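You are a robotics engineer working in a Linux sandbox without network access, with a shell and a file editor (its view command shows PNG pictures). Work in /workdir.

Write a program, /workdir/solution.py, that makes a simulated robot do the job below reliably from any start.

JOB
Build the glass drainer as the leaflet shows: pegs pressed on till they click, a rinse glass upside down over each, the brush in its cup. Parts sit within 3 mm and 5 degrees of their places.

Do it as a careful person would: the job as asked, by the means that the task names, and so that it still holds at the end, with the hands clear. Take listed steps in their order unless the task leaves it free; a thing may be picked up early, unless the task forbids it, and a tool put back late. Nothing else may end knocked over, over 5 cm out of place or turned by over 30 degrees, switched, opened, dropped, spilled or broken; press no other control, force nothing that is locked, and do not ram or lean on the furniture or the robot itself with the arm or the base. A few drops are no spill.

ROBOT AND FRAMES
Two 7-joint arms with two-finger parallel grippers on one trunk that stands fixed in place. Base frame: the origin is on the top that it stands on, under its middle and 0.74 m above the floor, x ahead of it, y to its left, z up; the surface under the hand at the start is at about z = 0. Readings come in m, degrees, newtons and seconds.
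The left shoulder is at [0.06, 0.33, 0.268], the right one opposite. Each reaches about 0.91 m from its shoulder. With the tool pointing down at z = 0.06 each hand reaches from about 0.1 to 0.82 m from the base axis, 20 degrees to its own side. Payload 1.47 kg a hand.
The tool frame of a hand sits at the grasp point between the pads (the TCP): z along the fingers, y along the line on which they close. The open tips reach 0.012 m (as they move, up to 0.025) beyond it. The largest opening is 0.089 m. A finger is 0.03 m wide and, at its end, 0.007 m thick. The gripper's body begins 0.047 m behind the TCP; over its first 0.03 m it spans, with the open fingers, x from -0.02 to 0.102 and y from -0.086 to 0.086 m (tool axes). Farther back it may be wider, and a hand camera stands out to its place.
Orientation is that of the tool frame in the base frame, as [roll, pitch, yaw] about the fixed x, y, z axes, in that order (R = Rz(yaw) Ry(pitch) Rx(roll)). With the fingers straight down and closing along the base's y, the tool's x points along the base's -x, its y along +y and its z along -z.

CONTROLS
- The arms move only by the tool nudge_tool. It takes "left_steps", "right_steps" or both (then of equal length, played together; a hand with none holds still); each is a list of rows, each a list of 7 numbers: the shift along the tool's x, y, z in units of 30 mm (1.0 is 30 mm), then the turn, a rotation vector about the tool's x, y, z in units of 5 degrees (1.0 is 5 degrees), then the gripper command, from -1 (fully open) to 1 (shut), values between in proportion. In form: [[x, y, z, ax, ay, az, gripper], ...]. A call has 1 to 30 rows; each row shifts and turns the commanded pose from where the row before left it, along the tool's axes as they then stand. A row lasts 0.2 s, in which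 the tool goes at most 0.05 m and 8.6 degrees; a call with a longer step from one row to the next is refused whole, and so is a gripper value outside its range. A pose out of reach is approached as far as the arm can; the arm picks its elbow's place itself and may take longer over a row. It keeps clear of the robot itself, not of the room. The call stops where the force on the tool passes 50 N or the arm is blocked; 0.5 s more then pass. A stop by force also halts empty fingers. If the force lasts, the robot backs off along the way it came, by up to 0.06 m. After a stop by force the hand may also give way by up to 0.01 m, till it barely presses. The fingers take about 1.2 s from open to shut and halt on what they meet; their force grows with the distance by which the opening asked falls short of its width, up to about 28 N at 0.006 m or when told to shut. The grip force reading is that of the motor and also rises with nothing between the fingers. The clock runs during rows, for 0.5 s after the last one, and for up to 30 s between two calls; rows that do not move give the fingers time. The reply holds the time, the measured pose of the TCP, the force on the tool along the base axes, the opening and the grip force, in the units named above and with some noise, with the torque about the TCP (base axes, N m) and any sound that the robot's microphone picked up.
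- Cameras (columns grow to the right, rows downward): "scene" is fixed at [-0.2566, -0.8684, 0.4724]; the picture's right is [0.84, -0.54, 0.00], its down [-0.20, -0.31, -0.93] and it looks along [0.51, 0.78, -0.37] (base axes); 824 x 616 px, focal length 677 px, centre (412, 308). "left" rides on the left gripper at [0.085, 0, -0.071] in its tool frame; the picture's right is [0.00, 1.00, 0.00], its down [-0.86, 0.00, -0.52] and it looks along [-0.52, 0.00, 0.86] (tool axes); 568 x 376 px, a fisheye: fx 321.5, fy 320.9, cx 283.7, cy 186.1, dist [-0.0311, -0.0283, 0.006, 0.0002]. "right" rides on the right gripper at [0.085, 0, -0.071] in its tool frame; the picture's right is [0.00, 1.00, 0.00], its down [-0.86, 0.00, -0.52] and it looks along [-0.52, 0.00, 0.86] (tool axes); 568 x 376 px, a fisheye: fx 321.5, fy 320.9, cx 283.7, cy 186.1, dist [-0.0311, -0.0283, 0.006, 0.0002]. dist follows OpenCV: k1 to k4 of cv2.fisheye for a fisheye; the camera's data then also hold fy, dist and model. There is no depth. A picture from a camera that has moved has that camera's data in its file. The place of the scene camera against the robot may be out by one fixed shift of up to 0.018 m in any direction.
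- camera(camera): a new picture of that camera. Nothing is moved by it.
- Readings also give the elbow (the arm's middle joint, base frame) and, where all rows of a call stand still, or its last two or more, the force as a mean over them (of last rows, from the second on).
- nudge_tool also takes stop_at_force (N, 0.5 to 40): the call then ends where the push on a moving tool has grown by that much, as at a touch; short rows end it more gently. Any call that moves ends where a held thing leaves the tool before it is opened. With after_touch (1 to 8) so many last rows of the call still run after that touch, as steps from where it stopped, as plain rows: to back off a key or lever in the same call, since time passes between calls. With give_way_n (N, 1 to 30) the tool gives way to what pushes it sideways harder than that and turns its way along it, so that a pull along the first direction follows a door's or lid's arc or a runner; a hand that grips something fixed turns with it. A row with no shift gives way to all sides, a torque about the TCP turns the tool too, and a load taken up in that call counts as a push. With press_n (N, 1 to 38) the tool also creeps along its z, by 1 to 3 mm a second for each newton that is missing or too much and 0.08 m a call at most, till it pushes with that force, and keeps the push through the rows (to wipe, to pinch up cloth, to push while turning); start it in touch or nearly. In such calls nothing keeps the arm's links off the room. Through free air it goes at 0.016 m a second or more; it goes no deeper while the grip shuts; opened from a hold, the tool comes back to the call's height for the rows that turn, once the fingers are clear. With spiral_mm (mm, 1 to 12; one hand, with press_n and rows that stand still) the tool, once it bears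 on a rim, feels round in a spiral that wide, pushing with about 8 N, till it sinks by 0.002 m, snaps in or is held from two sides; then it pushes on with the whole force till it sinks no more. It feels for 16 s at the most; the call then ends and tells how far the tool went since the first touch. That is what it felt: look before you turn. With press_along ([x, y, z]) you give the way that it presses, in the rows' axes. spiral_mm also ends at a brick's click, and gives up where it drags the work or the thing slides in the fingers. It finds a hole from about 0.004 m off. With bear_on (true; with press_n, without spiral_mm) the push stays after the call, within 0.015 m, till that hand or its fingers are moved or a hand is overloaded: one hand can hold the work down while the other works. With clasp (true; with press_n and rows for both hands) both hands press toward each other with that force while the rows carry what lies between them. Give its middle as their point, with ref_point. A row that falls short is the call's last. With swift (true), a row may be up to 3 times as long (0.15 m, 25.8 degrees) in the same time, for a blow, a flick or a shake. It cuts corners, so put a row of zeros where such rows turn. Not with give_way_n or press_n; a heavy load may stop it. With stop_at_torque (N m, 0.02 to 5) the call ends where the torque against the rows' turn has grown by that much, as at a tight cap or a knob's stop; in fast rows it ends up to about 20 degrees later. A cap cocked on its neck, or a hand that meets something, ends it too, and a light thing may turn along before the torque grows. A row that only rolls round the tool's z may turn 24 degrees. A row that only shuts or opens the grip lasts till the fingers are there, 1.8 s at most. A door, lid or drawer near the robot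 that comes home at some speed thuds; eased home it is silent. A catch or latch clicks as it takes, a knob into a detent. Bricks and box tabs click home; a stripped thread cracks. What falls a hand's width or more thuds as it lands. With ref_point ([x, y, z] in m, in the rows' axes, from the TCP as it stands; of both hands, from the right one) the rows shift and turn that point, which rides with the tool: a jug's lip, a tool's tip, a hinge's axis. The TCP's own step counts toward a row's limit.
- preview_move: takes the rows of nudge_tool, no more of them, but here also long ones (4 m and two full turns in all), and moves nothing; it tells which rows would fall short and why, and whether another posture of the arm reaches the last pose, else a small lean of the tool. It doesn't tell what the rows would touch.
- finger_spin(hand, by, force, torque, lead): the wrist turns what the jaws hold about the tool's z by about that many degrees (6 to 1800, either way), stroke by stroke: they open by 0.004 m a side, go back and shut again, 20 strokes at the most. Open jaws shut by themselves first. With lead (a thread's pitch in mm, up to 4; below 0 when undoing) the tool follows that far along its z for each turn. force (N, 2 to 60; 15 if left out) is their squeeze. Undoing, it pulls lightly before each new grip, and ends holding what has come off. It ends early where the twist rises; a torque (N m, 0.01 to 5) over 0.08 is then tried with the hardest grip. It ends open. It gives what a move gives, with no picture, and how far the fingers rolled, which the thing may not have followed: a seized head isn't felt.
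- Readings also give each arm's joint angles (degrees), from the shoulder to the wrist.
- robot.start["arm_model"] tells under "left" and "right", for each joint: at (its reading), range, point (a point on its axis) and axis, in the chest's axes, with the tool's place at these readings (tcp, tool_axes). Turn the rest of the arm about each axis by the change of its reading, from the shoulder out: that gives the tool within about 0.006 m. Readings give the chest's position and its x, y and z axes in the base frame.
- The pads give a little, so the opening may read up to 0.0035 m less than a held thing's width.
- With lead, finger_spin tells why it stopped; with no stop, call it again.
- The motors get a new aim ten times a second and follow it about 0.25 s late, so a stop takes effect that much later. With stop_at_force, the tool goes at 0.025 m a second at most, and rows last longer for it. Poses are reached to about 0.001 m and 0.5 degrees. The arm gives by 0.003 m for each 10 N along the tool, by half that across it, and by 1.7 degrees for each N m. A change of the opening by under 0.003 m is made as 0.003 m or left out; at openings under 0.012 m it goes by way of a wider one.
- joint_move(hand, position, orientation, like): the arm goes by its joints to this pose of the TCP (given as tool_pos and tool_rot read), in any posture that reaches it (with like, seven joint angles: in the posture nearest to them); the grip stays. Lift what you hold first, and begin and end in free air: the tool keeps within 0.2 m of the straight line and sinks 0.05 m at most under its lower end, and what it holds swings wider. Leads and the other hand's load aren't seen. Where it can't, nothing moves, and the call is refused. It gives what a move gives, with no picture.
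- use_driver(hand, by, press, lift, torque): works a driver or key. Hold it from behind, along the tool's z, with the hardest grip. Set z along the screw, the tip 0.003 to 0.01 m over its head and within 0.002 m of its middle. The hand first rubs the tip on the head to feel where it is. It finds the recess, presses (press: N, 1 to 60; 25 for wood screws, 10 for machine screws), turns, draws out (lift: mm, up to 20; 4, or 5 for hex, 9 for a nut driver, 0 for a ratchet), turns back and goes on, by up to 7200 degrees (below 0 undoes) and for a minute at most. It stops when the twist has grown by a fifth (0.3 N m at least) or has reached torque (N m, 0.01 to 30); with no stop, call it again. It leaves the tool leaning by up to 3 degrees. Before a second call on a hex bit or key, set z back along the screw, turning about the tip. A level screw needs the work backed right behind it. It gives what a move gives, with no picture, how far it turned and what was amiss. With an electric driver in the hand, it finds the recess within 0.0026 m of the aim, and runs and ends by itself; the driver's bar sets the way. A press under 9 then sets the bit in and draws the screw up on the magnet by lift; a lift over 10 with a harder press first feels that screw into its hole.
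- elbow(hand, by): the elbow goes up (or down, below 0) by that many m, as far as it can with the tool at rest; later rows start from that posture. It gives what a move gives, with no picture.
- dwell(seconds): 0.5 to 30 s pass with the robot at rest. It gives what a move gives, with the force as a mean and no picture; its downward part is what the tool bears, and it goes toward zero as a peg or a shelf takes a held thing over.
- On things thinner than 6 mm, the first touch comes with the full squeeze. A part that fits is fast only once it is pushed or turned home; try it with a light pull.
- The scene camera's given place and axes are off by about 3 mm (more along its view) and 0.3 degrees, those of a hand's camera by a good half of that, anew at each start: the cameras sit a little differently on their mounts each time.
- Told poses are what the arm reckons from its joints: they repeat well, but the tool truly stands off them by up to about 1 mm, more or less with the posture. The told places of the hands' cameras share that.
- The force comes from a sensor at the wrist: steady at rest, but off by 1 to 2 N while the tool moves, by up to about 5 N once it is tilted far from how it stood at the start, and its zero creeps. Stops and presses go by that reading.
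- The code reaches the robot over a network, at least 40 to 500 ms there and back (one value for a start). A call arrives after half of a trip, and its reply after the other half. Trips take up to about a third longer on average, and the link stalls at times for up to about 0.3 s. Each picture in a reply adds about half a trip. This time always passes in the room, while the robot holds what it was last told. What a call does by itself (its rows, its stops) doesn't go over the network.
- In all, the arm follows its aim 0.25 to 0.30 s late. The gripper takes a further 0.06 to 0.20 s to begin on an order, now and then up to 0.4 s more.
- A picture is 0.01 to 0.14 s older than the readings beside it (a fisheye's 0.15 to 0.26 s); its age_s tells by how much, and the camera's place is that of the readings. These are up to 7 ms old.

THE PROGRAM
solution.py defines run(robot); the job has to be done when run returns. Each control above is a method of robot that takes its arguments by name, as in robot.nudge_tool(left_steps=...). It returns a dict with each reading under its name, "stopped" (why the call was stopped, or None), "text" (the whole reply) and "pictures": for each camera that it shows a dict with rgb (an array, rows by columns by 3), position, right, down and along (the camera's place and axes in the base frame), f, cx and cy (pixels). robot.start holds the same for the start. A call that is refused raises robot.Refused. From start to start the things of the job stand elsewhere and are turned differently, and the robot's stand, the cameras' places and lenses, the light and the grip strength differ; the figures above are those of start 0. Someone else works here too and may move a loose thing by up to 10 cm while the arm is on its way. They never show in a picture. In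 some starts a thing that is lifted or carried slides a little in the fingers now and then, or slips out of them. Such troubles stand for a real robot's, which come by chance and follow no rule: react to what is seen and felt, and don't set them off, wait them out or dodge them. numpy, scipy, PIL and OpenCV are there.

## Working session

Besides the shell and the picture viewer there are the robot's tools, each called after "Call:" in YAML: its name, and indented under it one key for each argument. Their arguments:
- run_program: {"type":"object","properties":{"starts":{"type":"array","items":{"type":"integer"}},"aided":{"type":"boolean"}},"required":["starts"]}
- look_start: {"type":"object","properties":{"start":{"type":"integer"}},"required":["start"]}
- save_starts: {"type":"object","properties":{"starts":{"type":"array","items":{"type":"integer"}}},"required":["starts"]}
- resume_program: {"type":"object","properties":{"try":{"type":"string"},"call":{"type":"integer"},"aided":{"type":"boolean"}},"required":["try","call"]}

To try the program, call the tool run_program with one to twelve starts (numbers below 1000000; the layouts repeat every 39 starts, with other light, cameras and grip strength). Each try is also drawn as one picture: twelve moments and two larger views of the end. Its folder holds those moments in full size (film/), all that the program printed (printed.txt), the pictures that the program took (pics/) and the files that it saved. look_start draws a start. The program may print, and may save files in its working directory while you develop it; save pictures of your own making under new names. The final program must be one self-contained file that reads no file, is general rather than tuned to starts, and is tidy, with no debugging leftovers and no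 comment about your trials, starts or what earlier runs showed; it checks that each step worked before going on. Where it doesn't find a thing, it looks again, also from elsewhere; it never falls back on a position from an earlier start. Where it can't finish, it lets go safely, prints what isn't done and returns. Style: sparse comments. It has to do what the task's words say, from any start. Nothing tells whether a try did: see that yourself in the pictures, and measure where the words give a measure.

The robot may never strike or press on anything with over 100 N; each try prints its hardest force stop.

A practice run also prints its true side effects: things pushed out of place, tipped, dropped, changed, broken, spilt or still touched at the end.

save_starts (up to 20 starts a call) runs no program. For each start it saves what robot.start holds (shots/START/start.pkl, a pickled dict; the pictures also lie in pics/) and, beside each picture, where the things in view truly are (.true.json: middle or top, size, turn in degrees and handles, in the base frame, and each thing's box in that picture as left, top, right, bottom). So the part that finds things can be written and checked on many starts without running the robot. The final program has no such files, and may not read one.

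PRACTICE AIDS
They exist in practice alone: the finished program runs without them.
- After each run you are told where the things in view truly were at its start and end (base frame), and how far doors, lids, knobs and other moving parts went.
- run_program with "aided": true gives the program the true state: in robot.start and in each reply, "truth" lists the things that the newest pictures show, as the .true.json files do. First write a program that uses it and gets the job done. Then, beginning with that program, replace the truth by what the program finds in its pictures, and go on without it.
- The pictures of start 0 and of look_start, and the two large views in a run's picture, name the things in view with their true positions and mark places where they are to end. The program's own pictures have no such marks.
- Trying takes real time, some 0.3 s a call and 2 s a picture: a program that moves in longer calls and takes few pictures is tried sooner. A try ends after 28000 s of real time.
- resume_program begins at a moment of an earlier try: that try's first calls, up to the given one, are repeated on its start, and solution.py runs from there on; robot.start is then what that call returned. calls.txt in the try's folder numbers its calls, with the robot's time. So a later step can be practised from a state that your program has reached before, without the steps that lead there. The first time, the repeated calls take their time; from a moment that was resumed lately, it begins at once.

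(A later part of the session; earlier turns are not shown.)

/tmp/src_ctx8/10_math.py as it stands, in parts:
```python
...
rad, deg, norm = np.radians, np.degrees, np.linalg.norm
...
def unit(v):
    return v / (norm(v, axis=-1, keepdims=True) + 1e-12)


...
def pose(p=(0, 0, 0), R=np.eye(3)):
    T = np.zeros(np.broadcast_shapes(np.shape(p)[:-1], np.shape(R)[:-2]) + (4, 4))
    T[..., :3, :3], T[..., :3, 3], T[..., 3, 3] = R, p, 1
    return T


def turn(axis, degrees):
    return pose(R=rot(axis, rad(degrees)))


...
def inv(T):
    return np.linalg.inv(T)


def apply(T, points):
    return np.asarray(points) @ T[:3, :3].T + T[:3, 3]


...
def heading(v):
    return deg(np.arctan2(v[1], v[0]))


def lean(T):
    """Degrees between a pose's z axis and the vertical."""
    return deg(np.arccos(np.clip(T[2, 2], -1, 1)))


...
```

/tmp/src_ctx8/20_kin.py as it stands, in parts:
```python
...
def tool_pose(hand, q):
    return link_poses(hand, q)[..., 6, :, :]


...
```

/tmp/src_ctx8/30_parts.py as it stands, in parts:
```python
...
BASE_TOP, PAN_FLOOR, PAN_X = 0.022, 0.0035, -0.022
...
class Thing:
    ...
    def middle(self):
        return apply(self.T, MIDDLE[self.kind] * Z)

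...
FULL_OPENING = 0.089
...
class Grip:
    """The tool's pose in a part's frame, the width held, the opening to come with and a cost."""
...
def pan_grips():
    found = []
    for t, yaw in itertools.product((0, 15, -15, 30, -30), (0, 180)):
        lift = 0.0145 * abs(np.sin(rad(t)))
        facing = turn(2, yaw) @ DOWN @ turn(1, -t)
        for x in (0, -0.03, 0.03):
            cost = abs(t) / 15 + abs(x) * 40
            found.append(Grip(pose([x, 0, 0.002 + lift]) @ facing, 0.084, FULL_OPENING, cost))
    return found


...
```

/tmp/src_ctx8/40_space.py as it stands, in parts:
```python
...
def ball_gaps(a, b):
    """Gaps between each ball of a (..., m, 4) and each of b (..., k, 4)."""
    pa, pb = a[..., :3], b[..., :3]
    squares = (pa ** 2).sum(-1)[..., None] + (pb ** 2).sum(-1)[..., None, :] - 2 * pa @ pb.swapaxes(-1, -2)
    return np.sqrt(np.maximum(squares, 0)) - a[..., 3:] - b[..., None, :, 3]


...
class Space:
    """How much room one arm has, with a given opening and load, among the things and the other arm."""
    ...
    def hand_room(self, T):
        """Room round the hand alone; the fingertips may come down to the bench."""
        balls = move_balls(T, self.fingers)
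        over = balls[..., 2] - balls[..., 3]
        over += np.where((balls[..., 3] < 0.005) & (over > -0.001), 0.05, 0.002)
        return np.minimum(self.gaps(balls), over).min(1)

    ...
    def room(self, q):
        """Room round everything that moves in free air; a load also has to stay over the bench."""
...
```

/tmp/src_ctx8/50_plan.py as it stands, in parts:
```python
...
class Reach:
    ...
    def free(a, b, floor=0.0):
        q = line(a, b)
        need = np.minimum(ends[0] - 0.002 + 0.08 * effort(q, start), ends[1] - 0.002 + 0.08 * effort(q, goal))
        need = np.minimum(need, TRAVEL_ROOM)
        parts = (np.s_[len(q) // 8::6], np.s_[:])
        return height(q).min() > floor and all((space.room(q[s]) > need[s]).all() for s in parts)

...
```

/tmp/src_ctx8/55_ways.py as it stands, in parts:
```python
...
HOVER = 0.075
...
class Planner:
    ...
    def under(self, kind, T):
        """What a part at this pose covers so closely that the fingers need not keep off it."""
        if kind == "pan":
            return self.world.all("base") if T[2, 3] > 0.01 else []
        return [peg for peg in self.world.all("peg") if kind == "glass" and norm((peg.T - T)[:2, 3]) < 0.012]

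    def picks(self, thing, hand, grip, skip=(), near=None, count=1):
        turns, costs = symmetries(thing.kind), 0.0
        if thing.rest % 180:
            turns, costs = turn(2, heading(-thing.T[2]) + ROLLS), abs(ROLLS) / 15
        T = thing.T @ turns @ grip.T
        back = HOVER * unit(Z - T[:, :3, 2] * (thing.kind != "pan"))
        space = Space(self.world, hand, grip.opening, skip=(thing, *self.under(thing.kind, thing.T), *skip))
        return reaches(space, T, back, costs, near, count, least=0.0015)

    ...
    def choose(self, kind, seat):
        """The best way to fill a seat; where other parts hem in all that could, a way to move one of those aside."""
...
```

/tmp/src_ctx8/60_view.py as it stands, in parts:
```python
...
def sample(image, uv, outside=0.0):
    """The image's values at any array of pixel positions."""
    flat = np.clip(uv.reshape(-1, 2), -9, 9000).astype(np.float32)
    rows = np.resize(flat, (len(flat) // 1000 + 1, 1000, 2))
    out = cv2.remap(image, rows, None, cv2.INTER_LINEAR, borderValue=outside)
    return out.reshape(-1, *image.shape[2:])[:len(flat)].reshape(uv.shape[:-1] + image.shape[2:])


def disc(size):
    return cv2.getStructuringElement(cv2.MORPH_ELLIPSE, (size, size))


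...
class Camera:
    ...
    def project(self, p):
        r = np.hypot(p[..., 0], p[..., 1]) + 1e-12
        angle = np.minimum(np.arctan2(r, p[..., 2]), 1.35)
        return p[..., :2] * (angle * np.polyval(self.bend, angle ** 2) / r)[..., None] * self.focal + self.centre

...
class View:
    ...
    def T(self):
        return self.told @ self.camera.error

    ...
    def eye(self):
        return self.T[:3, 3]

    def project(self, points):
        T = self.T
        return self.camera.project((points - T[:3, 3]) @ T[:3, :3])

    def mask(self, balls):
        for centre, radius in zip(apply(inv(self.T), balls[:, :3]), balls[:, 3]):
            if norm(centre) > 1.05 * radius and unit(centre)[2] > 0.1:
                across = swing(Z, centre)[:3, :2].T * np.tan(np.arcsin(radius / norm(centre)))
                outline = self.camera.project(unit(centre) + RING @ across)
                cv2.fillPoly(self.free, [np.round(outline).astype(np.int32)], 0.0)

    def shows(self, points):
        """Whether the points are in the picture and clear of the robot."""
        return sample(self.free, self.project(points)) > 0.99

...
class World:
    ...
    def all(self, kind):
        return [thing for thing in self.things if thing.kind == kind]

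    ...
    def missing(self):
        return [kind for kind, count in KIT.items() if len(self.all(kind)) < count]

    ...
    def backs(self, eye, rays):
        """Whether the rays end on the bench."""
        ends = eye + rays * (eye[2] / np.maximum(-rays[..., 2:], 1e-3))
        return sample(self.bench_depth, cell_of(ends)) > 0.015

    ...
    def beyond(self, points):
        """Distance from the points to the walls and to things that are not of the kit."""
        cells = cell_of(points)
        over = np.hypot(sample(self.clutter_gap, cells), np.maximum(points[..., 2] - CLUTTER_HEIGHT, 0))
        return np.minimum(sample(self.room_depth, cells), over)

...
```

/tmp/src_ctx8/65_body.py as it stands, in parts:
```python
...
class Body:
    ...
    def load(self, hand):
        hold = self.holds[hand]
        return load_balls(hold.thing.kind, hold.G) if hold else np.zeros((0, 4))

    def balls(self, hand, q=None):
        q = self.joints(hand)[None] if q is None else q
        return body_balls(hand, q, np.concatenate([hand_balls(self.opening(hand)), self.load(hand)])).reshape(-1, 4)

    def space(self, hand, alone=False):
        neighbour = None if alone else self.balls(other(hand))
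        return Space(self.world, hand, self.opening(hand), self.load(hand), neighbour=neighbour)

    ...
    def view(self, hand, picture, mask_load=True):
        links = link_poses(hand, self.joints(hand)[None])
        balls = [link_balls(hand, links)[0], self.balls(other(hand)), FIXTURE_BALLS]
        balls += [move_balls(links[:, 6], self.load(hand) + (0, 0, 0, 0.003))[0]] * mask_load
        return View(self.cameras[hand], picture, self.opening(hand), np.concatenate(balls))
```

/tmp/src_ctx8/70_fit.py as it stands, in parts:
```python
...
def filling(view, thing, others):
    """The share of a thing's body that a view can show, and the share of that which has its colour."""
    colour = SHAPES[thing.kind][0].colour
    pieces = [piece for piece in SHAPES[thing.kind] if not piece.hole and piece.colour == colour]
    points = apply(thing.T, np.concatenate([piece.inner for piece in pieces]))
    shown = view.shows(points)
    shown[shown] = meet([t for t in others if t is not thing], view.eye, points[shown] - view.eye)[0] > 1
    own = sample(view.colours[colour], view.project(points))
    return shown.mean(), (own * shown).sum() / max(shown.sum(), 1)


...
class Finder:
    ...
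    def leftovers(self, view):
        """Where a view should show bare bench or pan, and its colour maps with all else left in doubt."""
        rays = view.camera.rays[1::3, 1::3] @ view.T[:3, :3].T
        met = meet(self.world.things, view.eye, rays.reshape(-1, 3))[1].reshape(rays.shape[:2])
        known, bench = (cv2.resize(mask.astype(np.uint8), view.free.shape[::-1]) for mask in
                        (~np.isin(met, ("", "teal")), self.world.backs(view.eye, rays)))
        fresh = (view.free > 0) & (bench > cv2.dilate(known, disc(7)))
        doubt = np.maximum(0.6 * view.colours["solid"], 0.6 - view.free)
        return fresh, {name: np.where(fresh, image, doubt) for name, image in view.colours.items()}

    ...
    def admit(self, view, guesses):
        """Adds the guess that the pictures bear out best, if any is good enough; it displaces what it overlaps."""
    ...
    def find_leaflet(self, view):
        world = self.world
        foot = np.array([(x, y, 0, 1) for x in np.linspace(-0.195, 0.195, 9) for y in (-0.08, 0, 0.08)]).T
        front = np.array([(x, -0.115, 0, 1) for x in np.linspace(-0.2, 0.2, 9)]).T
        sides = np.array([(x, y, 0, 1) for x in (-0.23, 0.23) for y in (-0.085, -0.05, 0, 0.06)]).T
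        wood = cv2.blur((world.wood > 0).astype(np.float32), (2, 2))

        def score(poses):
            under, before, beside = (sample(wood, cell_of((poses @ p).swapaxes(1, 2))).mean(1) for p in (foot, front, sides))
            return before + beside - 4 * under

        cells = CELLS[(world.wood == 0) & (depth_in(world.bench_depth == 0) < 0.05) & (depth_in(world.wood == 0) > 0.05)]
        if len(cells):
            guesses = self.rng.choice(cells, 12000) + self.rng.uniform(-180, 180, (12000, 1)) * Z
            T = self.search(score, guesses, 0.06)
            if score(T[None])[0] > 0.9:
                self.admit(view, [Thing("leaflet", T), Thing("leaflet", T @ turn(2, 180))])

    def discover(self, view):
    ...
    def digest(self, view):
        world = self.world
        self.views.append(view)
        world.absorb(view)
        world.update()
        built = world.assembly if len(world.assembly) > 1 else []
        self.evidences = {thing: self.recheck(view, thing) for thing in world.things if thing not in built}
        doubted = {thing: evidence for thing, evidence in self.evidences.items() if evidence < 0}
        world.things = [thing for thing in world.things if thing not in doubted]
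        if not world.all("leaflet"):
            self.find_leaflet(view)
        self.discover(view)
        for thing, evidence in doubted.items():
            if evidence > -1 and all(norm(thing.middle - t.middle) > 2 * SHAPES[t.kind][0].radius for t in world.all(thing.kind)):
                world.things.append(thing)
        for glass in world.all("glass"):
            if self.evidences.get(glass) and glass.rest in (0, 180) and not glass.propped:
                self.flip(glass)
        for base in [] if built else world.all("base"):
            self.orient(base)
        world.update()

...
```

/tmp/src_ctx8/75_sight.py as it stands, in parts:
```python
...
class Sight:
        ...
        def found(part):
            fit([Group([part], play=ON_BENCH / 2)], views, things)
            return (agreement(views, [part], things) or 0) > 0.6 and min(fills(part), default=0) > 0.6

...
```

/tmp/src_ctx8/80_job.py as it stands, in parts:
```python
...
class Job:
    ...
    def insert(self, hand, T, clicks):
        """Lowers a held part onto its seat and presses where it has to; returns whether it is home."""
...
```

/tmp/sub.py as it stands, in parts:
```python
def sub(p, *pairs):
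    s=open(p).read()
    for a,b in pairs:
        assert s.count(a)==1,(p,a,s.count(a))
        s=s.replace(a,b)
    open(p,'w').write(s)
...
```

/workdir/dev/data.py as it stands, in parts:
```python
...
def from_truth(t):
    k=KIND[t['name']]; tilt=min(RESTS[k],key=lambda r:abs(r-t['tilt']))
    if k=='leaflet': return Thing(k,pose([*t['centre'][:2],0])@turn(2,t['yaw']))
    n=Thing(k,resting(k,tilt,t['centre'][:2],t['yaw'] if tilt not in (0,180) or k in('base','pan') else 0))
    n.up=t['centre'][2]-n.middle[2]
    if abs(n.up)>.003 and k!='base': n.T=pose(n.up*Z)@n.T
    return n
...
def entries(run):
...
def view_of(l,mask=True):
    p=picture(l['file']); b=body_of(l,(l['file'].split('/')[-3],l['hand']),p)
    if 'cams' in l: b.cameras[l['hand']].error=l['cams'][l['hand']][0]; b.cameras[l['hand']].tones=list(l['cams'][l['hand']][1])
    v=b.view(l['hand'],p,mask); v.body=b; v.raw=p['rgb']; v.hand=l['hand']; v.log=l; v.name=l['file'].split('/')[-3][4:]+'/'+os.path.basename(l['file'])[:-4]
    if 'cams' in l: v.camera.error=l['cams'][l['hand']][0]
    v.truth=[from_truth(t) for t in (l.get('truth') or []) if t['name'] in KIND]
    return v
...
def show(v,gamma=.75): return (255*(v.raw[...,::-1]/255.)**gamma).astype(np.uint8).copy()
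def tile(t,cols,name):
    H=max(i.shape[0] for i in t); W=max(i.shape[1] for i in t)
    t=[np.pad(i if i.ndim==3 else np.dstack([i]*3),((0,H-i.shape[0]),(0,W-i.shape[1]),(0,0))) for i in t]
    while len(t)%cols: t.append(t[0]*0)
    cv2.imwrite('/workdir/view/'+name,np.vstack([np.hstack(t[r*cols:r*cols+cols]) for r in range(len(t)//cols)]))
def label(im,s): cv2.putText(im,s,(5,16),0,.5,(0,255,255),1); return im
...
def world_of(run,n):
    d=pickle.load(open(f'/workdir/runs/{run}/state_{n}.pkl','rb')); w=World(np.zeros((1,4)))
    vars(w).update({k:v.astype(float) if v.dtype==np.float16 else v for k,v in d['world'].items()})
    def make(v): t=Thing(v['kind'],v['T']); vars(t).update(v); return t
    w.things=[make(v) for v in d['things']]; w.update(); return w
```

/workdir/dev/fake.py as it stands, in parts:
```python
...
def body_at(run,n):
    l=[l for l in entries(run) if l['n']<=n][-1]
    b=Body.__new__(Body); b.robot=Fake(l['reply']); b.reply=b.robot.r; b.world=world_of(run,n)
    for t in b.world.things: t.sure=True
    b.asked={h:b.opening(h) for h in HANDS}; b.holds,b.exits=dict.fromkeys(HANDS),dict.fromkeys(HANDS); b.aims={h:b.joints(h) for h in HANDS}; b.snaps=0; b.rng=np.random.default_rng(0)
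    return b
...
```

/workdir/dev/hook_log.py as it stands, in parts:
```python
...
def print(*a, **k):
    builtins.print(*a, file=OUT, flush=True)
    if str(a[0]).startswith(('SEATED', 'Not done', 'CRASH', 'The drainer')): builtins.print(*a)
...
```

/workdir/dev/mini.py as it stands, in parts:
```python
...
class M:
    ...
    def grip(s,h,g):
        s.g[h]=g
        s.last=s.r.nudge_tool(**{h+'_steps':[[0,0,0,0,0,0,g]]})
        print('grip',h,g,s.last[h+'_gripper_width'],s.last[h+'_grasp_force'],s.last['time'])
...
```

```bash
cd /workdir && sed -n 64,116p runs/027_start38/dev.txt | cut -c1-260; sed -n 205,213p runs/027_start38/dev.txt | cut -c1-260; ls runs/027_start38 runs/027_start38/film; sed -n 278,290p runs/027_start38/calls.txt | cut -c1-300; cat dev/fake.py
```

```text
TEST DROP peg [0.412 0.152 0.177] lean 103
#232 t463 nudge l w_swing<travel  p[0.412, 0.1442, 0.192] F[0.0, -0.2, 0.0] w0.0288 heard: thud
MISHAP the peg slipped from the left hand
== #238 t470 advance ('peg', 1)
#248 searched study [('brush', [0.321, 0.023, 0.017], np.False_, 'err[-0.1, -0.3, 1.7] tilt 88/88')]
  way left peg [0.407 0.172 0.014] tilt 0 stop [ 0.28 -0.17] cost 4.2
  #253 confirm peg ev 0.95 moved 0.9 0.2deg err[0.1, -0.7, 0.3] tilt 102/103
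  #256 confirm peg ev 0.93 moved 0.4 0.1deg err[-0.2, -0.9, 0.3] tilt 102/103
  #258 t529 clasp peg 0.0168 [0.397 0.162 0.026]
  #266 hold peg moved [0.0, 0.0, 0.0] 0.0deg err[0.0, -1.0, 2.2] tilt 102/99 was err[0.0, -1.0, 2.2] tilt 102/99
#270 t546 nudge l lower<set_down {'stop_at_force': 3} p[0.2797, -0.2134, 0.0296] F[-0.3, 0.1, 0.5] w0.0164 stopped in row 5 (left hand): touch
  lowered 3.1
== #274 t549 advance ('peg', 1)
  way left peg [ 0.278 -0.2    0.014] tilt 15 stop [0.56 0.38] cost 3.5
  #278 confirm peg ev 0.94 moved 0.4 0.2deg err[-0.2, -0.0, 0.3] tilt 102/103
  #281 confirm peg ev 0.94 moved 0.8 0.2deg err[-0.1, 0.8, 0.3] tilt 102/103
  #283 t579 clasp peg 0.0168 [ 0.279 -0.218  0.029]
#286 POSTURE OFF 0.024 [[-20.0, -20.0, 0.0, 95.0, 0.0, 110.0, -113.0], [6.0, -22.0, 4.0, 92.0, -5.0, 108.0, -112.0]]
#286 t583 joint r swing_to<w_swing  p[0.3794, -0.2933, 0.5343] F[0.8, 1.6, -0.1] w0.0888 stops so far: 1, the hardest at 58 N stopped (right hand): the force on the tool passed its limit at 58 N (the readings are from after the stop)
MISHAP the right arm did not get where it was sent
  #291 hold peg moved [0.0, 0.0, 0.0] 0.0deg err[-0.3, 0.2, 0.3] tilt 103/103 was err[-0.3, 0.2, 0.3] tilt 103/103
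#295 t595 nudge l lower<set_down {'stop_at_force': 3} p[0.3006, -0.2193, 0.029] F[0.0, -0.3, 0.4] w0.0168 stops so far: 1, the hardest at 58 N stopped in row 9 (left hand): touch
  lowered -0.4
== #299 t599 advance ('peg', 1)
  way left peg [ 0.296 -0.2    0.014] tilt 15 stop [0.56 0.38] cost 3.5
  #303 confirm peg ev 0.93 moved 0.2 0.0deg err[-0.2, 0.5, 0.3] tilt 102/103
  #306 confirm peg ev 0.89 moved 0.1 0.1deg err[-0.3, 0.5, 0.3] tilt 102/103
  #308 t627 clasp peg 0.0168 [ 0.298 -0.219  0.029]
#310 POSTURE OFF 0.016 [[-17.0, -20.0, 1.0, 94.0, -1.0, 110.0, -113.0], [3.0, -21.0, 5.0, 93.0, -4.0, 109.0, -112.0]]
#310 t630 joint r swing_to<w_swing  p[0.3793, -0.292, 0.5339] F[0.4, 1.5, -0.8] w0.0888 stops so far: 2, the hardest at 58 N stopped (right hand): the force on the tool passed its limit at 55 N (the readings are from after the stop)
MISHAP the right arm did not get where it was sent
  #315 hold peg moved [0.0, 0.0, 0.0] 0.0deg err[0.2, 0.3, 0.5] tilt 103/102 was err[0.2, 0.3, 0.5] tilt 103/102
#319 t642 nudge l lower<set_down {'stop_at_force': 3} p[0.3005, -0.2194, 0.0297] F[-0.5, -0.1, 0.7] w0.0164 stops so far: 2, the hardest at 58 N stopped in row 8 (left hand): touch
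  lowered 0.3
== #323 t646 advance ('peg', 1)
  way left peg [ 0.302 -0.2    0.014] tilt 15 stop [0.56 0.38] cost 3.5
  #327 confirm peg ev 0.97 moved 0.3 0.1deg err[-0.4, 0.7, 0.3] tilt 102/103
  #330 confirm peg ev 0.95 moved 0.1 0.1deg err[-0.3, 0.6, 0.3] tilt 102/103
  #332 t669 clasp peg 0.0168 [ 0.301 -0.22   0.03 ]
#334 t672 joint r swing_to<w_swing  p[0.3794, -0.293, 0.5341] F[0.0, 1.1, 0.2] w0.0888 stops so far: 3, the hardest at 61 N stopped (right hand): the force on the tool passed its limit at 61 N (the readings are from after the stop)
MISHAP the right arm did not get where it was sent
  #339 hold peg moved [0.0, 0.0, 0.0] 0.0deg err[-0.4, 0.0, 1.7] tilt 103/103 was err[-0.4, 0.0, 1.7] tilt 103/103
#343 t684 nudge l lower<set_down {'stop_at_force': 3} p[0.3004, -0.2189, 0.0298] F[-0.4, 0.0, 0.6] w0.0168 stops so far: 3, the hardest at 61 N stopped in row 8 (left hand): touch
  lowered 0.4
== #347 t688 advance ('peg', 1)
  way left peg [ 0.304 -0.199  0.014] tilt 15 stop [0.56 0.38] cost 3.5
  #351 confirm peg ev 0.97 moved 0.3 0.1deg err[-0.3, 0.3, 0.3] tilt 102/103
  #354 confirm peg ev 0.95 moved 0.3 0.1deg err[-0.2, 0.0, 0.3] tilt 102/103
  #356 t718 clasp peg 0.0168 [ 0.302 -0.22   0.029]
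  #368 hold peg moved [0.0, 0.0, 0.0] 0.0deg err[-0.6, -0.8, -0.1] tilt 18/19 was err[-0.6, -0.8, -0.1] tilt 18/19
#372 t746 nudge l lower<set_down {'stop_at_force': 3} p[0.5619, 0.3844, 0.0535] F[-0.3, 0.6, 0.9] w0.0168 stops so far: 3, the hardest at 61 N stopped in row 7 (left hand): touch
  lowered 0.2
== #376 t750 advance ('peg', 1)
TEST DROP glass [0.163 0.1   0.217] lean 10
#645 t1246 nudge r w_swing<travel  p[0.1651, 0.0984, 0.2553] F[-0.7, 1.3, 0.7] w0.0684 heard: thud stops so far: 3, the hardest at 61 N
MISHAP the glass slipped from the right hand
== #651 t1254 advance ('glass', 1)
#661 searched study [('glass', [0.226, -0.008, 0.025], np.False_, 'err[0.3, -0.3, -1.0] tilt 86/86')]
  way left glass [0.142 0.24  0.026] tilt 40 second cost 0.9
MISHAP the right arm did not get where it was sent
== #666 t1290 advance ('glass', 1)
  way left glass [0.142 0.24  0.026] tilt 40 second cost 0.9
runs/027_start38:
calls.txt
dev.txt
film
film.png
log.pkl
pics
printed.txt
solution.py
state_113.pkl
state_142.pkl
state_160.pkl
state_186.pkl
state_217.pkl
state_238.pkl
state_274.pkl
state_299.pkl
state_323.pkl
state_347.pkl
state_376.pkl
state_407.pkl
state_432.pkl
state_460.pkl
state_493.pkl
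state_524.pkl
state_53.pkl
state_564.pkl
state_615.pkl
state_632.pkl
state_651.pkl
state_666.pkl
state_716.pkl
state_738.pkl
state_75.pkl
state_824.pkl
state_848.pkl
world.png

runs/027_start38/film:
00_0s.png
01_40s.png
02_92s.png
03_131s.png
04_215s.png
05_370s.png
06_544s.png
07_872s.png
08_1034s.png
09_1209s.png
10_1501s.png
11_1707s.png
278 570.5 s camera
279 573.5 s nudge_tool
280 574.5 s dwell
281 574.6 s camera
282 577.5 s nudge_tool
283 579.1 s nudge_tool
284 580.6 s nudge_tool
285 582.3 s joint_move
286 583.4 s joint_move
287 584.2 s joint_move
288 585.3 s dwell
289 586.6 s joint_move
290 587.7 s dwell
from data import *
import data, time
class Fake:
    class Refused(Exception): pass
    def __init__(s,reply): s.r=dict(reply,text='',stopped=None); s.moves=0
    def setq(s,h,q):
        T=tool_pose(h,q); s.r=dict(s.r)
        s.r[h+'_joint angles']=to_reading(h,q).tolist(); s.r[h+'_tool_pos']=T[:3,3].tolist(); s.r[h+'_tool_rot']=Rotation.from_matrix(T[:3,:3]).as_euler('xyz',degrees=True).tolist()
    def joint_move(s,hand,position,orientation,like): s.setq(hand,from_reading(hand,like)); s.moves+=1; return s.r
    def dwell(s,seconds): return s.r
    def nudge_tool(s,**k):
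        h='left' if 'left_steps' in k else 'right'; q=from_reading(h,s.r[h+'_joint angles']); T=tool_pose(h,q)
        for row in k[h+'_steps']:
            T=T@pose(np.array(row[:3])*.03)@spin(rad(np.array(row[3:6])*5)); q=follow(h,q[None],T[None])[0][0]
        s.setq(h,q); s.r[h+'_gripper_width']=(1-row[6])/2*.089; return s.r
def body_at(run,n):
    l=[l for l in entries(run) if l['n']<=n][-1]
    b=Body.__new__(Body); b.robot=Fake(l['reply']); b.reply=b.robot.r; b.world=world_of(run,n)
    for t in b.world.things: t.sure=True
    b.asked={h:b.opening(h) for h in HANDS}; b.holds,b.exits=dict.fromkeys(HANDS),dict.fromkeys(HANDS); b.aims={h:b.joints(h) for h in HANDS}; b.snaps=0; b.rng=np.random.default_rng(0)
    return b
if __name__=='__main__':
  _route=Body.route
  def w_route(s,h,g,alone=False):
    t=time.time(); p=_route(s,h,g,alone); sp=s.space(h,alone)
    print('   route',h,'alone' if alone else '',p and len(p),'rooms',sp.room(np.array([s.joints(h),g])).round(3),deg(s.joints(h)).round(),deg(g).round(),'%.1fs'%(time.time()-t)); return p
  Body.route=w_route
  for run,n,kind,seat in (('024_start5',303,'glass',2),('024_start5',239,'peg',0),('024_start23',431,'brush',0),('024_start26',326,'glass',2),('024_start28',292,'glass',2)):
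    b=body_at(run,n); way=Planner(b.world).choose(kind,seat); print(run,way.hand,way.thing.middle.round(3))
    b.fingers(way.hand,way.grip.opening)
    try: b.travel(way.hand,way.pick.q_hover,way.pick.q); print('  ok',b.robot.moves)
    except Mishap as m: print('  ',m, 'gap to other',ball_gaps(b.balls(way.hand,way.pick.q_hover[None]),b.balls(other(way.hand))).min().round(3))
```

```bash
cd /workdir/dev && cat > t38.py <<'E'
from fake import *
b=body_at('027_start38',299)
L=[l for l in entries('027_start38')]
l=[l for l in L if l['n']<=281][-1]
print(l['n'],l['reply']['left_joint angles'],l['reply']['right_joint angles'],l['reply']['right_tool_pos'],l['reply']['left_elbow'])
l2=[l for l in L if l['n']<=291][-1]
print(l2['n'],l2['reply']['left_joint angles'],l2['reply']['right_joint angles'],l2['reply']['right_tool_pos'])
b.reply=dict(l['reply']); 
q=rad(np.array([6,-22,4,92,-5,108,-112.]))
print(tool_pose('right',q)[:3,3])
B=b.balls('right',q[None]); 
print('gap to left',ball_gaps(B,b.balls('left')).min())
print([ (t.kind,t.middle.round(3)) for t in b.world.things])
sp=b.space('right'); print(sp.room(q[None]), b.world.beyond(B[:,:3]).min())
E
python3 t38.py
```

```text
281 [73.2, 46.3, -4.3, 73.9, -1.7, 74.1, -18.3] [30.5, -20.1, -0.4, 85.2, -0.1, 109.8, -112.9] [0.3406, -0.1678, 0.5369] [0.1359, 0.0941, 0.4328]
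291 [73.1, 45.4, -7.0, 72.5, -0.6, 76.2, -22.1] [6.7, -20.8, 2.4, 86.2, -2.6, 109.4, -112.7] [0.38, -0.2873, 0.5344]
[ 0.37951324 -0.29113924  0.53305827]
gap to left 0.10242104591365048
[('base', array([0.325, 0.241, 0.009])), ('glass', array([0.122, 0.066, 0.036])), ('glass', array([ 0.175, -0.095,  0.036])), ('glass', array([0.266, 0.358, 0.036])), ('pan', array([0.341, 0.256, 0.03 ])), ('peg', array([0.321, 0.406, 0.014])), ('peg', array([0.291, 0.207, 0.053])), ('brush', array([0.321, 0.023, 0.017])), ('leaflet', array([0.543, 0.028, 0.13 ])), ('peg', array([ 0.296, -0.2  ,  0.014]))]
[0.06224529] 0.1156521812081337
```

View /workdir/runs/027_start38/film/06_544s.png

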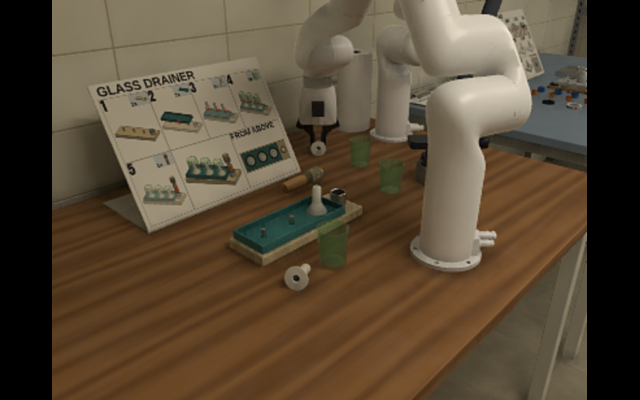

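```bash
cd /workdir/dev && cat > t38b.py <<'E'
from data import *
L=entries('027_start38')
t=[]
P=np.array([[.38,-.29,.534],[.38,-.29,.62],[.38,-.29,.7],[.38,-.29,0]])
for l in L:
    v=view_of(l)
    d=(P[0]-v.eye)@v.T[:3,:3]
    ang=deg(np.arccos(unit(d)[2]))
    t.append((ang,l['n'],v))
t.sort(key=lambda x:x[0])
ims=[]
for ang,n,v in t[:4]:
    im=show(v)
    for u in v.project(P): cv2.circle(im,tuple(np.round(u).astype(int).tolist()),4,(0,0,255),1)
    ims.append(label(im,f'{n} {ang:.0f} {v.eye.round(2)}'))
ims.append(cv2.imread('/workdir/runs/027_start38/world.png'))
fs=sorted(glob.glob('/workdir/runs/027_start38/film/*'))
ims.append(cv2.imread(fs[1]))
tile(ims,3,'fl.png')
E
python3 t38b.py; ls ../shots | tr '\n' ' '; cat ../shots/38/pics/*scene*.true.json 2>/dev/null | head -c 1500
```

```text
0 1 10 11 12 13 14 15 16 17 18 19 2 20 21 22 23 24 25 26 27 28 29 3 30 31 32 33 34 35 36 37 38 4 5 6 7 8 9 {"time_s": 0.0, "things": [{"name": "drip pan", "centre": [0.389, 0.567, 0.009], "size": [0.216, 0.084, 0.017], "yaw": -123.0, "tilt": 0, "foot_top_z": [0.0, 0.017], "box": [183, 445, 410, 616]}, {"name": "rinse glass", "centre": [0.266, 0.358, 0.036], "size": [0.057, 0.056, 0.072], "yaw": -146.0, "tilt": 0, "foot_top_z": [0.0, 0.072], "box": [407, 339, 459, 416]}, {"name": "rinse glass", "centre": [0.122, 0.067, 0.036], "size": [0.057, 0.056, 0.072], "yaw": -93.0, "tilt": 0, "foot_top_z": [0.0, 0.072], "box": [504, 244, 543, 303]}, {"name": "rinse glass", "centre": [0.175, -0.095, 0.036], "size": [0.057, 0.056, 0.072], "yaw": -78.0, "tilt": 0, "foot_top_z": [0.0, 0.072], "box": [458, 209, 493, 261]}, {"name": "glass brush", "centre": [0.369, 0.072, 0.06], "size": [0.032, 0.032, 0.12], "yaw": -60.0, "tilt": 0, "foot_top_z": [0.0, 0.12], "box": [339, 221, 363, 304]}, {"name":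 "drying peg", "centre": [0.504, 0.399, 0.014], "size": [0.039, 0.039, 0.056], "yaw": 129.0, "tilt": 102, "foot_top_z": [-0.011, 0.038], "box": [186, 389, 234, 440]}, {"name": "drying peg", "centre": [0.412, 0.144, 0.014], "size": [0.039, 0.039, 0.056], "yaw": -93.0, "tilt": 102, "foot_top_z": [-0.011, 0.038], "box": [302, 304, 332, 333]}, {"name": "drying peg", "centre": [0.578, 0.323, 0.014], "size": [0.039, 0.039, 0.056], "yaw": 74.0, "tilt": 102, "foot_top_z": [-0.011, 0.038], "box": [148, 355, 192, 404]}, {"name": "glass drainer leaflet", "centre": [0.542, 0.026, 0.133], "size": [0.42, 0.193, 0.265], 
```

View /workdir/view/fl.png

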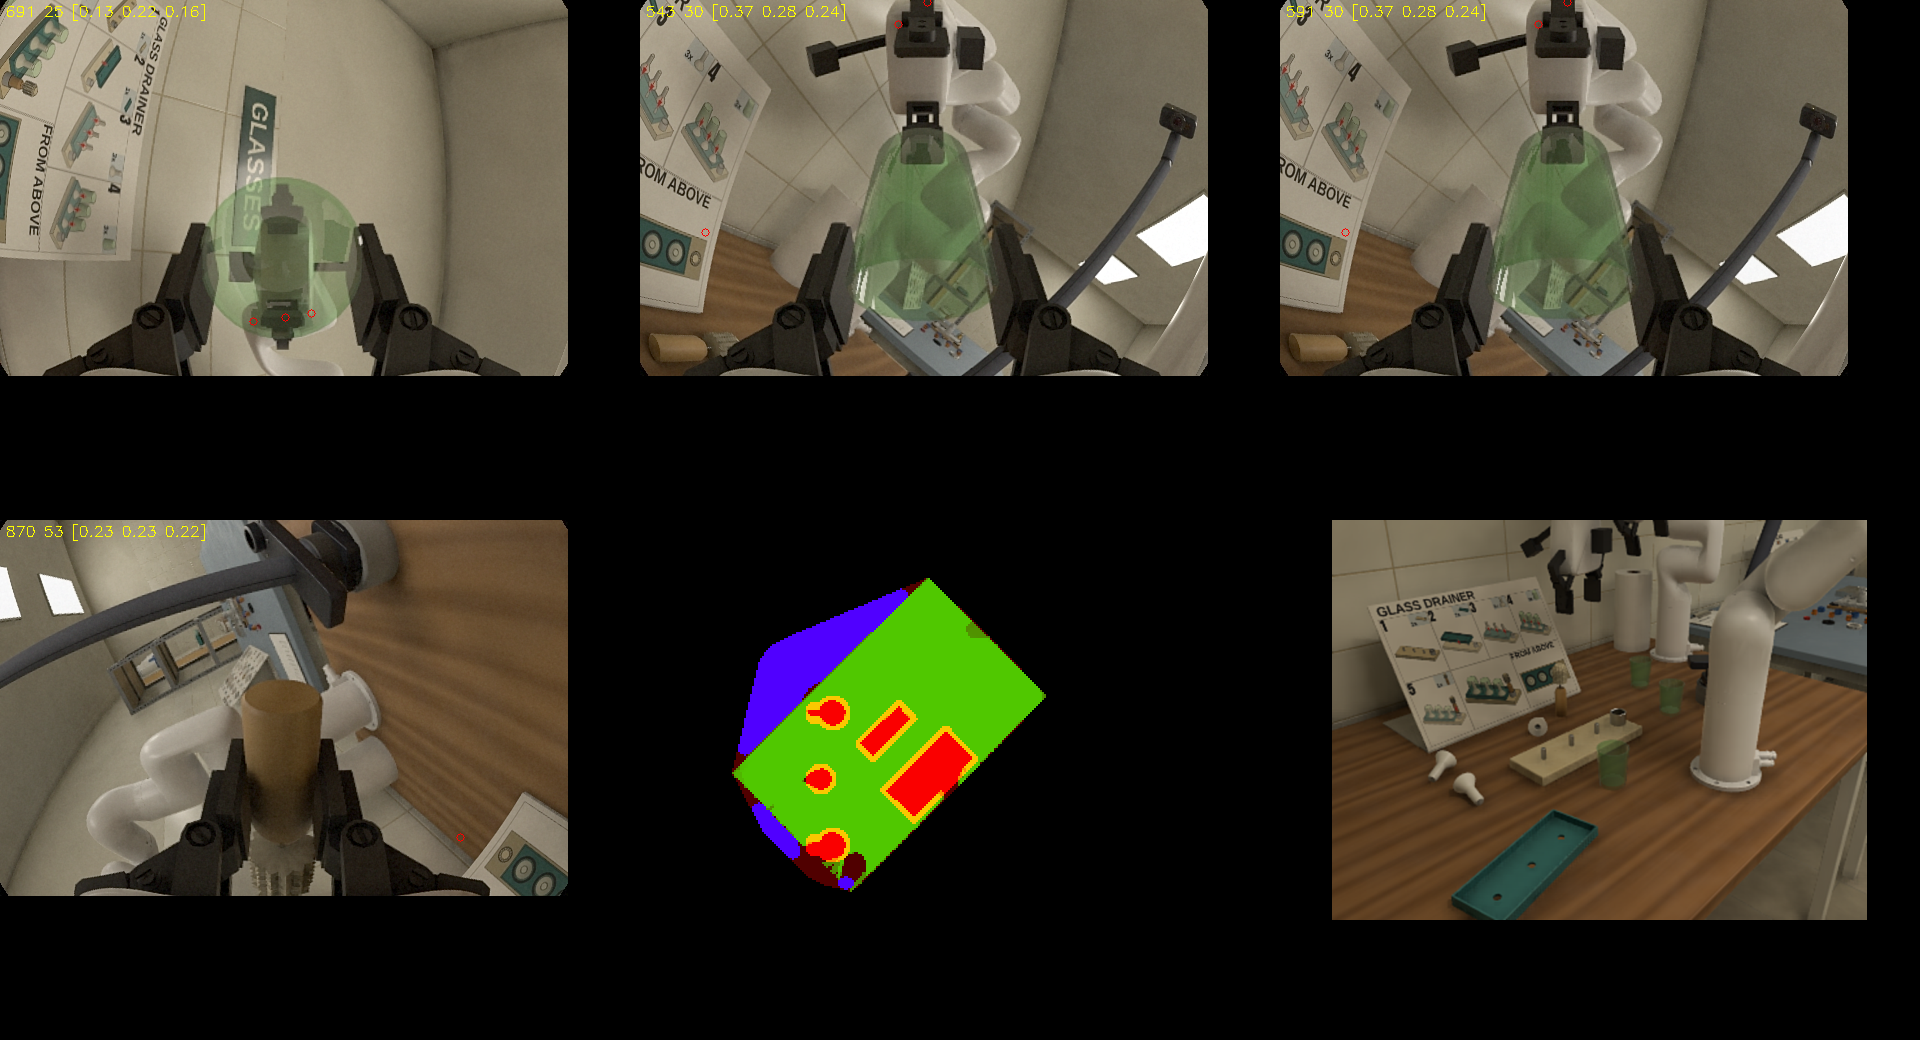

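```bash
cd /workdir/dev && cat > t38c.py <<'E'
from data import *
import re
ims=[]
for n in sorted(int(re.findall(r'\d+',os.path.basename(f))[0]) for f in glob.glob('/workdir/runs/027_start38/state_*')):
    w=world_of('027_start38',n)
    print(n,[ (t.T[:2,3].round(3),round(heading(t.T[:3,0]))) for t in w.all('leaflet')], w.beyond(np.array([[.38,-.29,.53]])).round(3))
E
python3 t38c.py
```

```text
53 [(array([0.542, 0.025]), -134)] [0.042]
75 [(array([0.542, 0.025]), -134)] [0.042]
113 [(array([0.542, 0.025]), -134)] [0.042]
142 [(array([0.542, 0.025]), -134)] [0.042]
160 [(array([0.542, 0.025]), -134)] [0.042]
186 [(array([0.542, 0.025]), -134)] [0.042]
217 [(array([0.542, 0.025]), -134)] [0.042]
238 [(array([0.542, 0.025]), -134)] [0.042]
274 [(array([0.54 , 0.024]), -134)] [0.042]
299 [(array([0.543, 0.028]), 46)] [0.208]
323 [(array([0.543, 0.028]), 46)] [0.208]
347 [(array([0.543, 0.028]), 46)] [0.208]
376 [(array([0.542, 0.024]), 46)] [0.212]
407 [(array([0.542, 0.024]), 46)] [0.212]
432 [(array([0.542, 0.024]), 46)] [0.212]
460 [(array([0.546, 0.026]), -134)] [0.042]
493 [(array([0.542, 0.024]), 46)] [0.212]
524 [(array([0.542, 0.024]), 46)] [0.212]
564 [(array([0.542, 0.024]), 46)] [0.212]
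615 [(array([0.542, 0.024]), 46)] [0.212]
632 [(array([0.542, 0.024]), 46)] [0.212]
651 [(array([0.542, 0.024]), 46)] [0.212]
666 [(array([0.542, 0.024]), 46)] [0.212]
716 [(array([0.542, 0.024]), 46)] [0.212]
738 [(array([0.542, 0.024]), 46)] [0.212]
824 [(array([0.543, 0.023]), -135)] [0.042]
848 [(array([0.543, 0.023]), -135)] [0.042]
```

```bash
cd /workdir/dev && cat > t38d.py <<'E'
from data import *
import re
out=[]
for s in range(39):
    for f in glob.glob(f'/workdir/shots/{s}/pics/*.true.json'):
        c=[t for t in json.load(open(f))['things'] if 'leaflet' in t['name']]
        if c:
            T=from_truth(c[0]).T; out.append((s,apply(inv(T),np.zeros(3))[:2].round(2).tolist())); break
print(out)
for r in sorted(glob.glob('/workdir/runs/02[2-7]_*')):
    if not os.path.exists(r+'/log.pkl'): continue
    L=pickle.load(open(r+'/log.pkl','rb')); seq=[]
    for l in L:
        c=[T for k,T,s in l['things'] if k=='leaflet']
        ch='-' if not c else 'o' if apply(inv(c[0]),np.zeros(3))[1]<0 else 'F'
        seq.append(ch)
    s=''.join(seq)
    if 'F' in s or '-' in s.lstrip('-'): print(r[-12:],s)
E
python3 t38d.py
```

```text
[(0, [-0.3, -0.59]), (1, [0.46, -0.44]), (2, [0.53, -0.42]), (3, [0.41, -0.31]), (4, [0.49, -0.28]), (5, [0.5, -0.39]), (6, [-0.48, -0.37]), (7, [0.38, -0.3]), (8, [0.42, -0.44]), (9, [0.4, -0.4]), (10, [0.4, -0.44]), (11, [0.55, -0.45]), (12, [0.46, -0.34]), (13, [0.36, -0.44]), (14, [0.47, -0.44]), (15, [0.54, -0.4]), (16, [0.35, -0.4]), (18, [0.53, -0.45]), (19, [0.39, -0.35]), (20, [0.29, -0.5]), (21, [0.47, -0.39]), (22, [-0.35, -0.61]), (23, [0.41, -0.47]), (24, [-0.4, -0.58]), (25, [0.43, -0.37]), (26, [0.44, -0.51]), (27, [0.3, -0.55]), (28, [0.49, -0.37]), (29, [-0.35, -0.47]), (30, [0.4, -0.4]), (31, [0.29, -0.49]), (32, [0.49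, -0.39]), (33, [0.56, -0.33]), (34, [0.39, -0.46]), (35, [0.4, -0.48]), (36, [0.46, -0.46]), (37, [0.49, -0.34]), (38, [0.4, -0.37])]
/027_start38 --oooooooooooooooooooooooooooooooooooooooooooooooooooFFFFFFFFFFFFFFFFFFFFFFFFFFFoooooooFFFFFFFFFFFFFFFFFFFFFFFFFFFFFFFFFFFFFFFFFFFoooooooooooooooo
```

```bash
cd /workdir && cat /tmp/sub.py && cat > /tmp/e1.py <<'E'
import sys; sys.path.insert(0,'/tmp')
from sub import *
sub('/workdir/src/30_parts.py',('''        for x in (0, -0.03, 0.03):
            cost = abs(t) / 15 + abs(x) * 40
            found.append(Grip(pose([x, 0, 0.002 + lift]) @ facing, 0.084, FULL_OPENING, cost))
''','''        places = [(x, 0.002) for x in (0, -0.03, 0.03)] + [(x, 0.009) for x in (0, -0.03, 0.03, -0.06, 0.06) if not t]
        for x, z in places:
            cost = abs(t) / 15 + abs(x) * 40 + (z - 0.002) * 400
            found.append(Grip(pose([x, 0, z + lift]) @ facing, 0.084, FULL_OPENING, cost))
'''))
sub('/workdir/src/55_ways.py',('''            return self.world.all("base") if T[2, 3] > 0.01 else []
''','''            return self.world.all("base") if abs(T[2, 3] - BASE_TOP) < 0.004 and lean(T) < 3 else []
'''),('''        back = HOVER * unit(Z - T[:, :3, 2] * (thing.kind != "pan"))
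''','''        back = Z - T[:, :3, 2] * (thing.kind != "pan")
        back = HOVER * unit(back - T[:, :3, 1] * T[:, 2:3, 1])
'''))
sub('/workdir/src/70_fit.py',('''                self.admit(view, [Thing("leaflet", T), Thing("leaflet", T @ turn(2, 180))])
''','''                faces_robot = inv(T)[1, 3] < 0
                self.admit(view, [Thing("leaflet", T if faces_robot else T @ turn(2, 180))])
'''),('''    shown = view.shows(points)
    shown[shown]''','''    shown = view.shows(points)
    if thing.kind == "base":
        shown &= sample(view.colours["teal"], view.project(points)) < 0.5
    shown[shown]'''),('''        known, bench = (cv2.resize(mask.astype(np.uint8), view.free.shape[::-1]) for mask in
                        (~np.isin(met, ("", "teal")), self.world.backs(view.eye, rays)))
        fresh = (view.free > 0) & (bench > cv2.dilate(known, disc(7)))
''','''        known, base, bench = (cv2.resize(mask.astype(np.uint8), view.free.shape[::-1]) for mask in
                              (~np.isin(met, ("", "teal")), met == "cream", self.world.backs(view.eye, rays)))
        stray_pan = (cv2.dilate(base, disc(7)) > 0) & (view.colours["teal"] > 0.5) & ("pan" in self.world.missing())
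        fresh = (view.free > 0) & ((bench > cv2.dilate(known, disc(7))) | stray_pan)
'''),('''        doubted = {thing: evidence for thing, evidence in self.evidences.items() if evidence < 0}
''','''        doubted = {thing: evidence for thing, evidence in self.evidences.items()
                   if evidence < 0 and not (self.disturbed and thing.kind == "leaflet")}
'''))
E
python3 /tmp/e1.py && cd dev && cat > t39.py <<'E'
from fake import *
import re
for run in ('027_start35','027_start36','027_start0','027_start20','027_start19'):
    for n in sorted(int(re.findall(r'\d+',os.path.basename(f))[0]) for f in glob.glob(f'/workdir/runs/{run}/state_*'))[1:7]:
        w=world_of(run,n)
        if not w.all('pan') or not w.all('base'): print(run,n,'missing',w.missing()); continue
        p=w.all('pan')[0]; t=time.time()
        way=Planner(w).choose('pan',0)
        print(run,n,'lean %.0f'%lean(p.T),p.middle.round(3),p.sure,way and (way.hand,way.thing.kind,round(way.cost,1),way.grip.T[:3,3].round(3),'stop' if way.stop else '',Space(w,way.hand,way.grip.opening,skip=[way.thing]).hand_room(way.pick.T[None]).round(4)),'%.1fs'%(time.time()-t))
E
python3 t39.py
```

```text
def sub(p, *pairs):
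    s=open(p).read()
    for a,b in pairs:
        assert s.count(a)==1,(p,a,s.count(a))
        s=s.replace(a,b)
    open(p,'w').write(s)
def cut(p,a,b,new):
    s=open(p).read(); i=s.index(a); j=s.index(b,i) if b else len(s)
    open(p,'w').write(s[:i]+new+s[j:])
027_start35 87 lean 0 [0.526 0.186 0.008] True ('left', 'pan', np.float64(11.4), array([-0.06 ,  0.   ,  0.023]), '', array([0.0117])) 0.6s
027_start35 104 lean 0 [0.526 0.186 0.009] False ('left', 'pan', np.float64(11.4), array([-0.06 ,  0.   ,  0.023]), '', array([0.0118])) 0.6s
027_start35 117 lean 0 [0.526 0.186 0.008] True ('left', 'pan', np.float64(11.4), array([0.06 , 0.   , 0.023]), '', array([0.0118])) 0.6s
027_start35 120 lean 0 [0.526 0.186 0.009] True ('left', 'pan', np.float64(11.4), array([-0.06 ,  0.   ,  0.023]), '', array([0.0117])) 0.6s
027_start35 123 lean 0 [0.526 0.186 0.009] True ('left', 'pan', np.float64(11.4), array([-0.06 ,  0.   ,  0.023]), '', array([0.0118])) 0.6s
027_start35 126 lean 0 [0.526 0.186 0.008] True ('left', 'pan', np.float64(11.4), array([-0.06 ,  0.   ,  0.023]), '', array([0.0118])) 0.6s
027_start36 96 lean 0 [0.375 0.307 0.008] False None 1.2s
027_start36 120 lean 0 [0.378 0.303 0.009] True None 1.2s
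027_start36 130 lean 0 [0.374 0.302 0.009] True None 1.3s
027_start36 139 lean 25 [0.376 0.305 0.026] False ('left', 'pan', np.float64(3.0), array([0.   , 0.   , 0.016]), '', array([0.0067])) 0.6s
027_start36 175 lean 0 [0.377 0.306 0.008] True None 1.3s
027_start36 178 lean 0 [0.377 0.306 0.008] True None 1.3s
027_start0 69 lean 0 [ 0.318 -0.171  0.009] False None 2.5s
027_start0 81 lean 25 [ 0.317 -0.171  0.028] False ('left', 'pan', np.float64(12.1), array([0.06 , 0.   , 0.023]), '', array([0.0051])) 1.0s
027_start0 93 lean 0 [ 0.32  -0.172  0.009] False None 2.5s
027_start0 120 lean 158 [ 0.324 -0.172  0.025] False None 2.3s
027_start0 141 lean 156 [ 0.322 -0.171  0.025] False None 2.3s
027_start0 153 lean 156 [ 0.323 -0.172  0.025] False None 2.3s
027_start20 76 lean 0 [0.401 0.287 0.008] False None 2.4s
027_start20 89 lean 0 [0.401 0.288 0.009] False None 2.3s
027_start20 126 lean 19 [0.403 0.284 0.022] False ('left', 'pan', np.float64(2.8), array([0.   , 0.   , 0.016]), '', array([0.0105])) 0.6s
027_start20 151 lean 0 [0.406 0.285 0.008] False None 2.3s
027_start20 163 lean 1 [0.407 0.285 0.009] False None 2.3s
027_start20 175 lean 0 [0.406 0.285 0.008] False None 2.4s
027_start19 97 lean 0 [0.367 0.206 0.009] True None 2.7s
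027_start19 127 lean 163 [0.367 0.203 0.027] False None 1.5s
027_start19 156 lean 165 [0.389 0.203 0.024] False None 1.1s
027_start19 180 lean 24 [0.387 0.205 0.024] False ('right', 'pan', np.float64(1.8), array([0.   , 0.   , 0.016]), '', array([0.0051])) 0.5s
027_start19 192 lean 24 [0.388 0.207 0.025] False ('right', 'pan', np.float64(1.8), array([0.   , 0.   , 0.016]), '', array([0.0053])) 0.4s
027_start19 204 lean 24 [0.387 0.205 0.024] False ('right', 'pan', np.float64(1.7), array([0.   , 0.   , 0.016]), '', array([0.0057])) 0.4s
```

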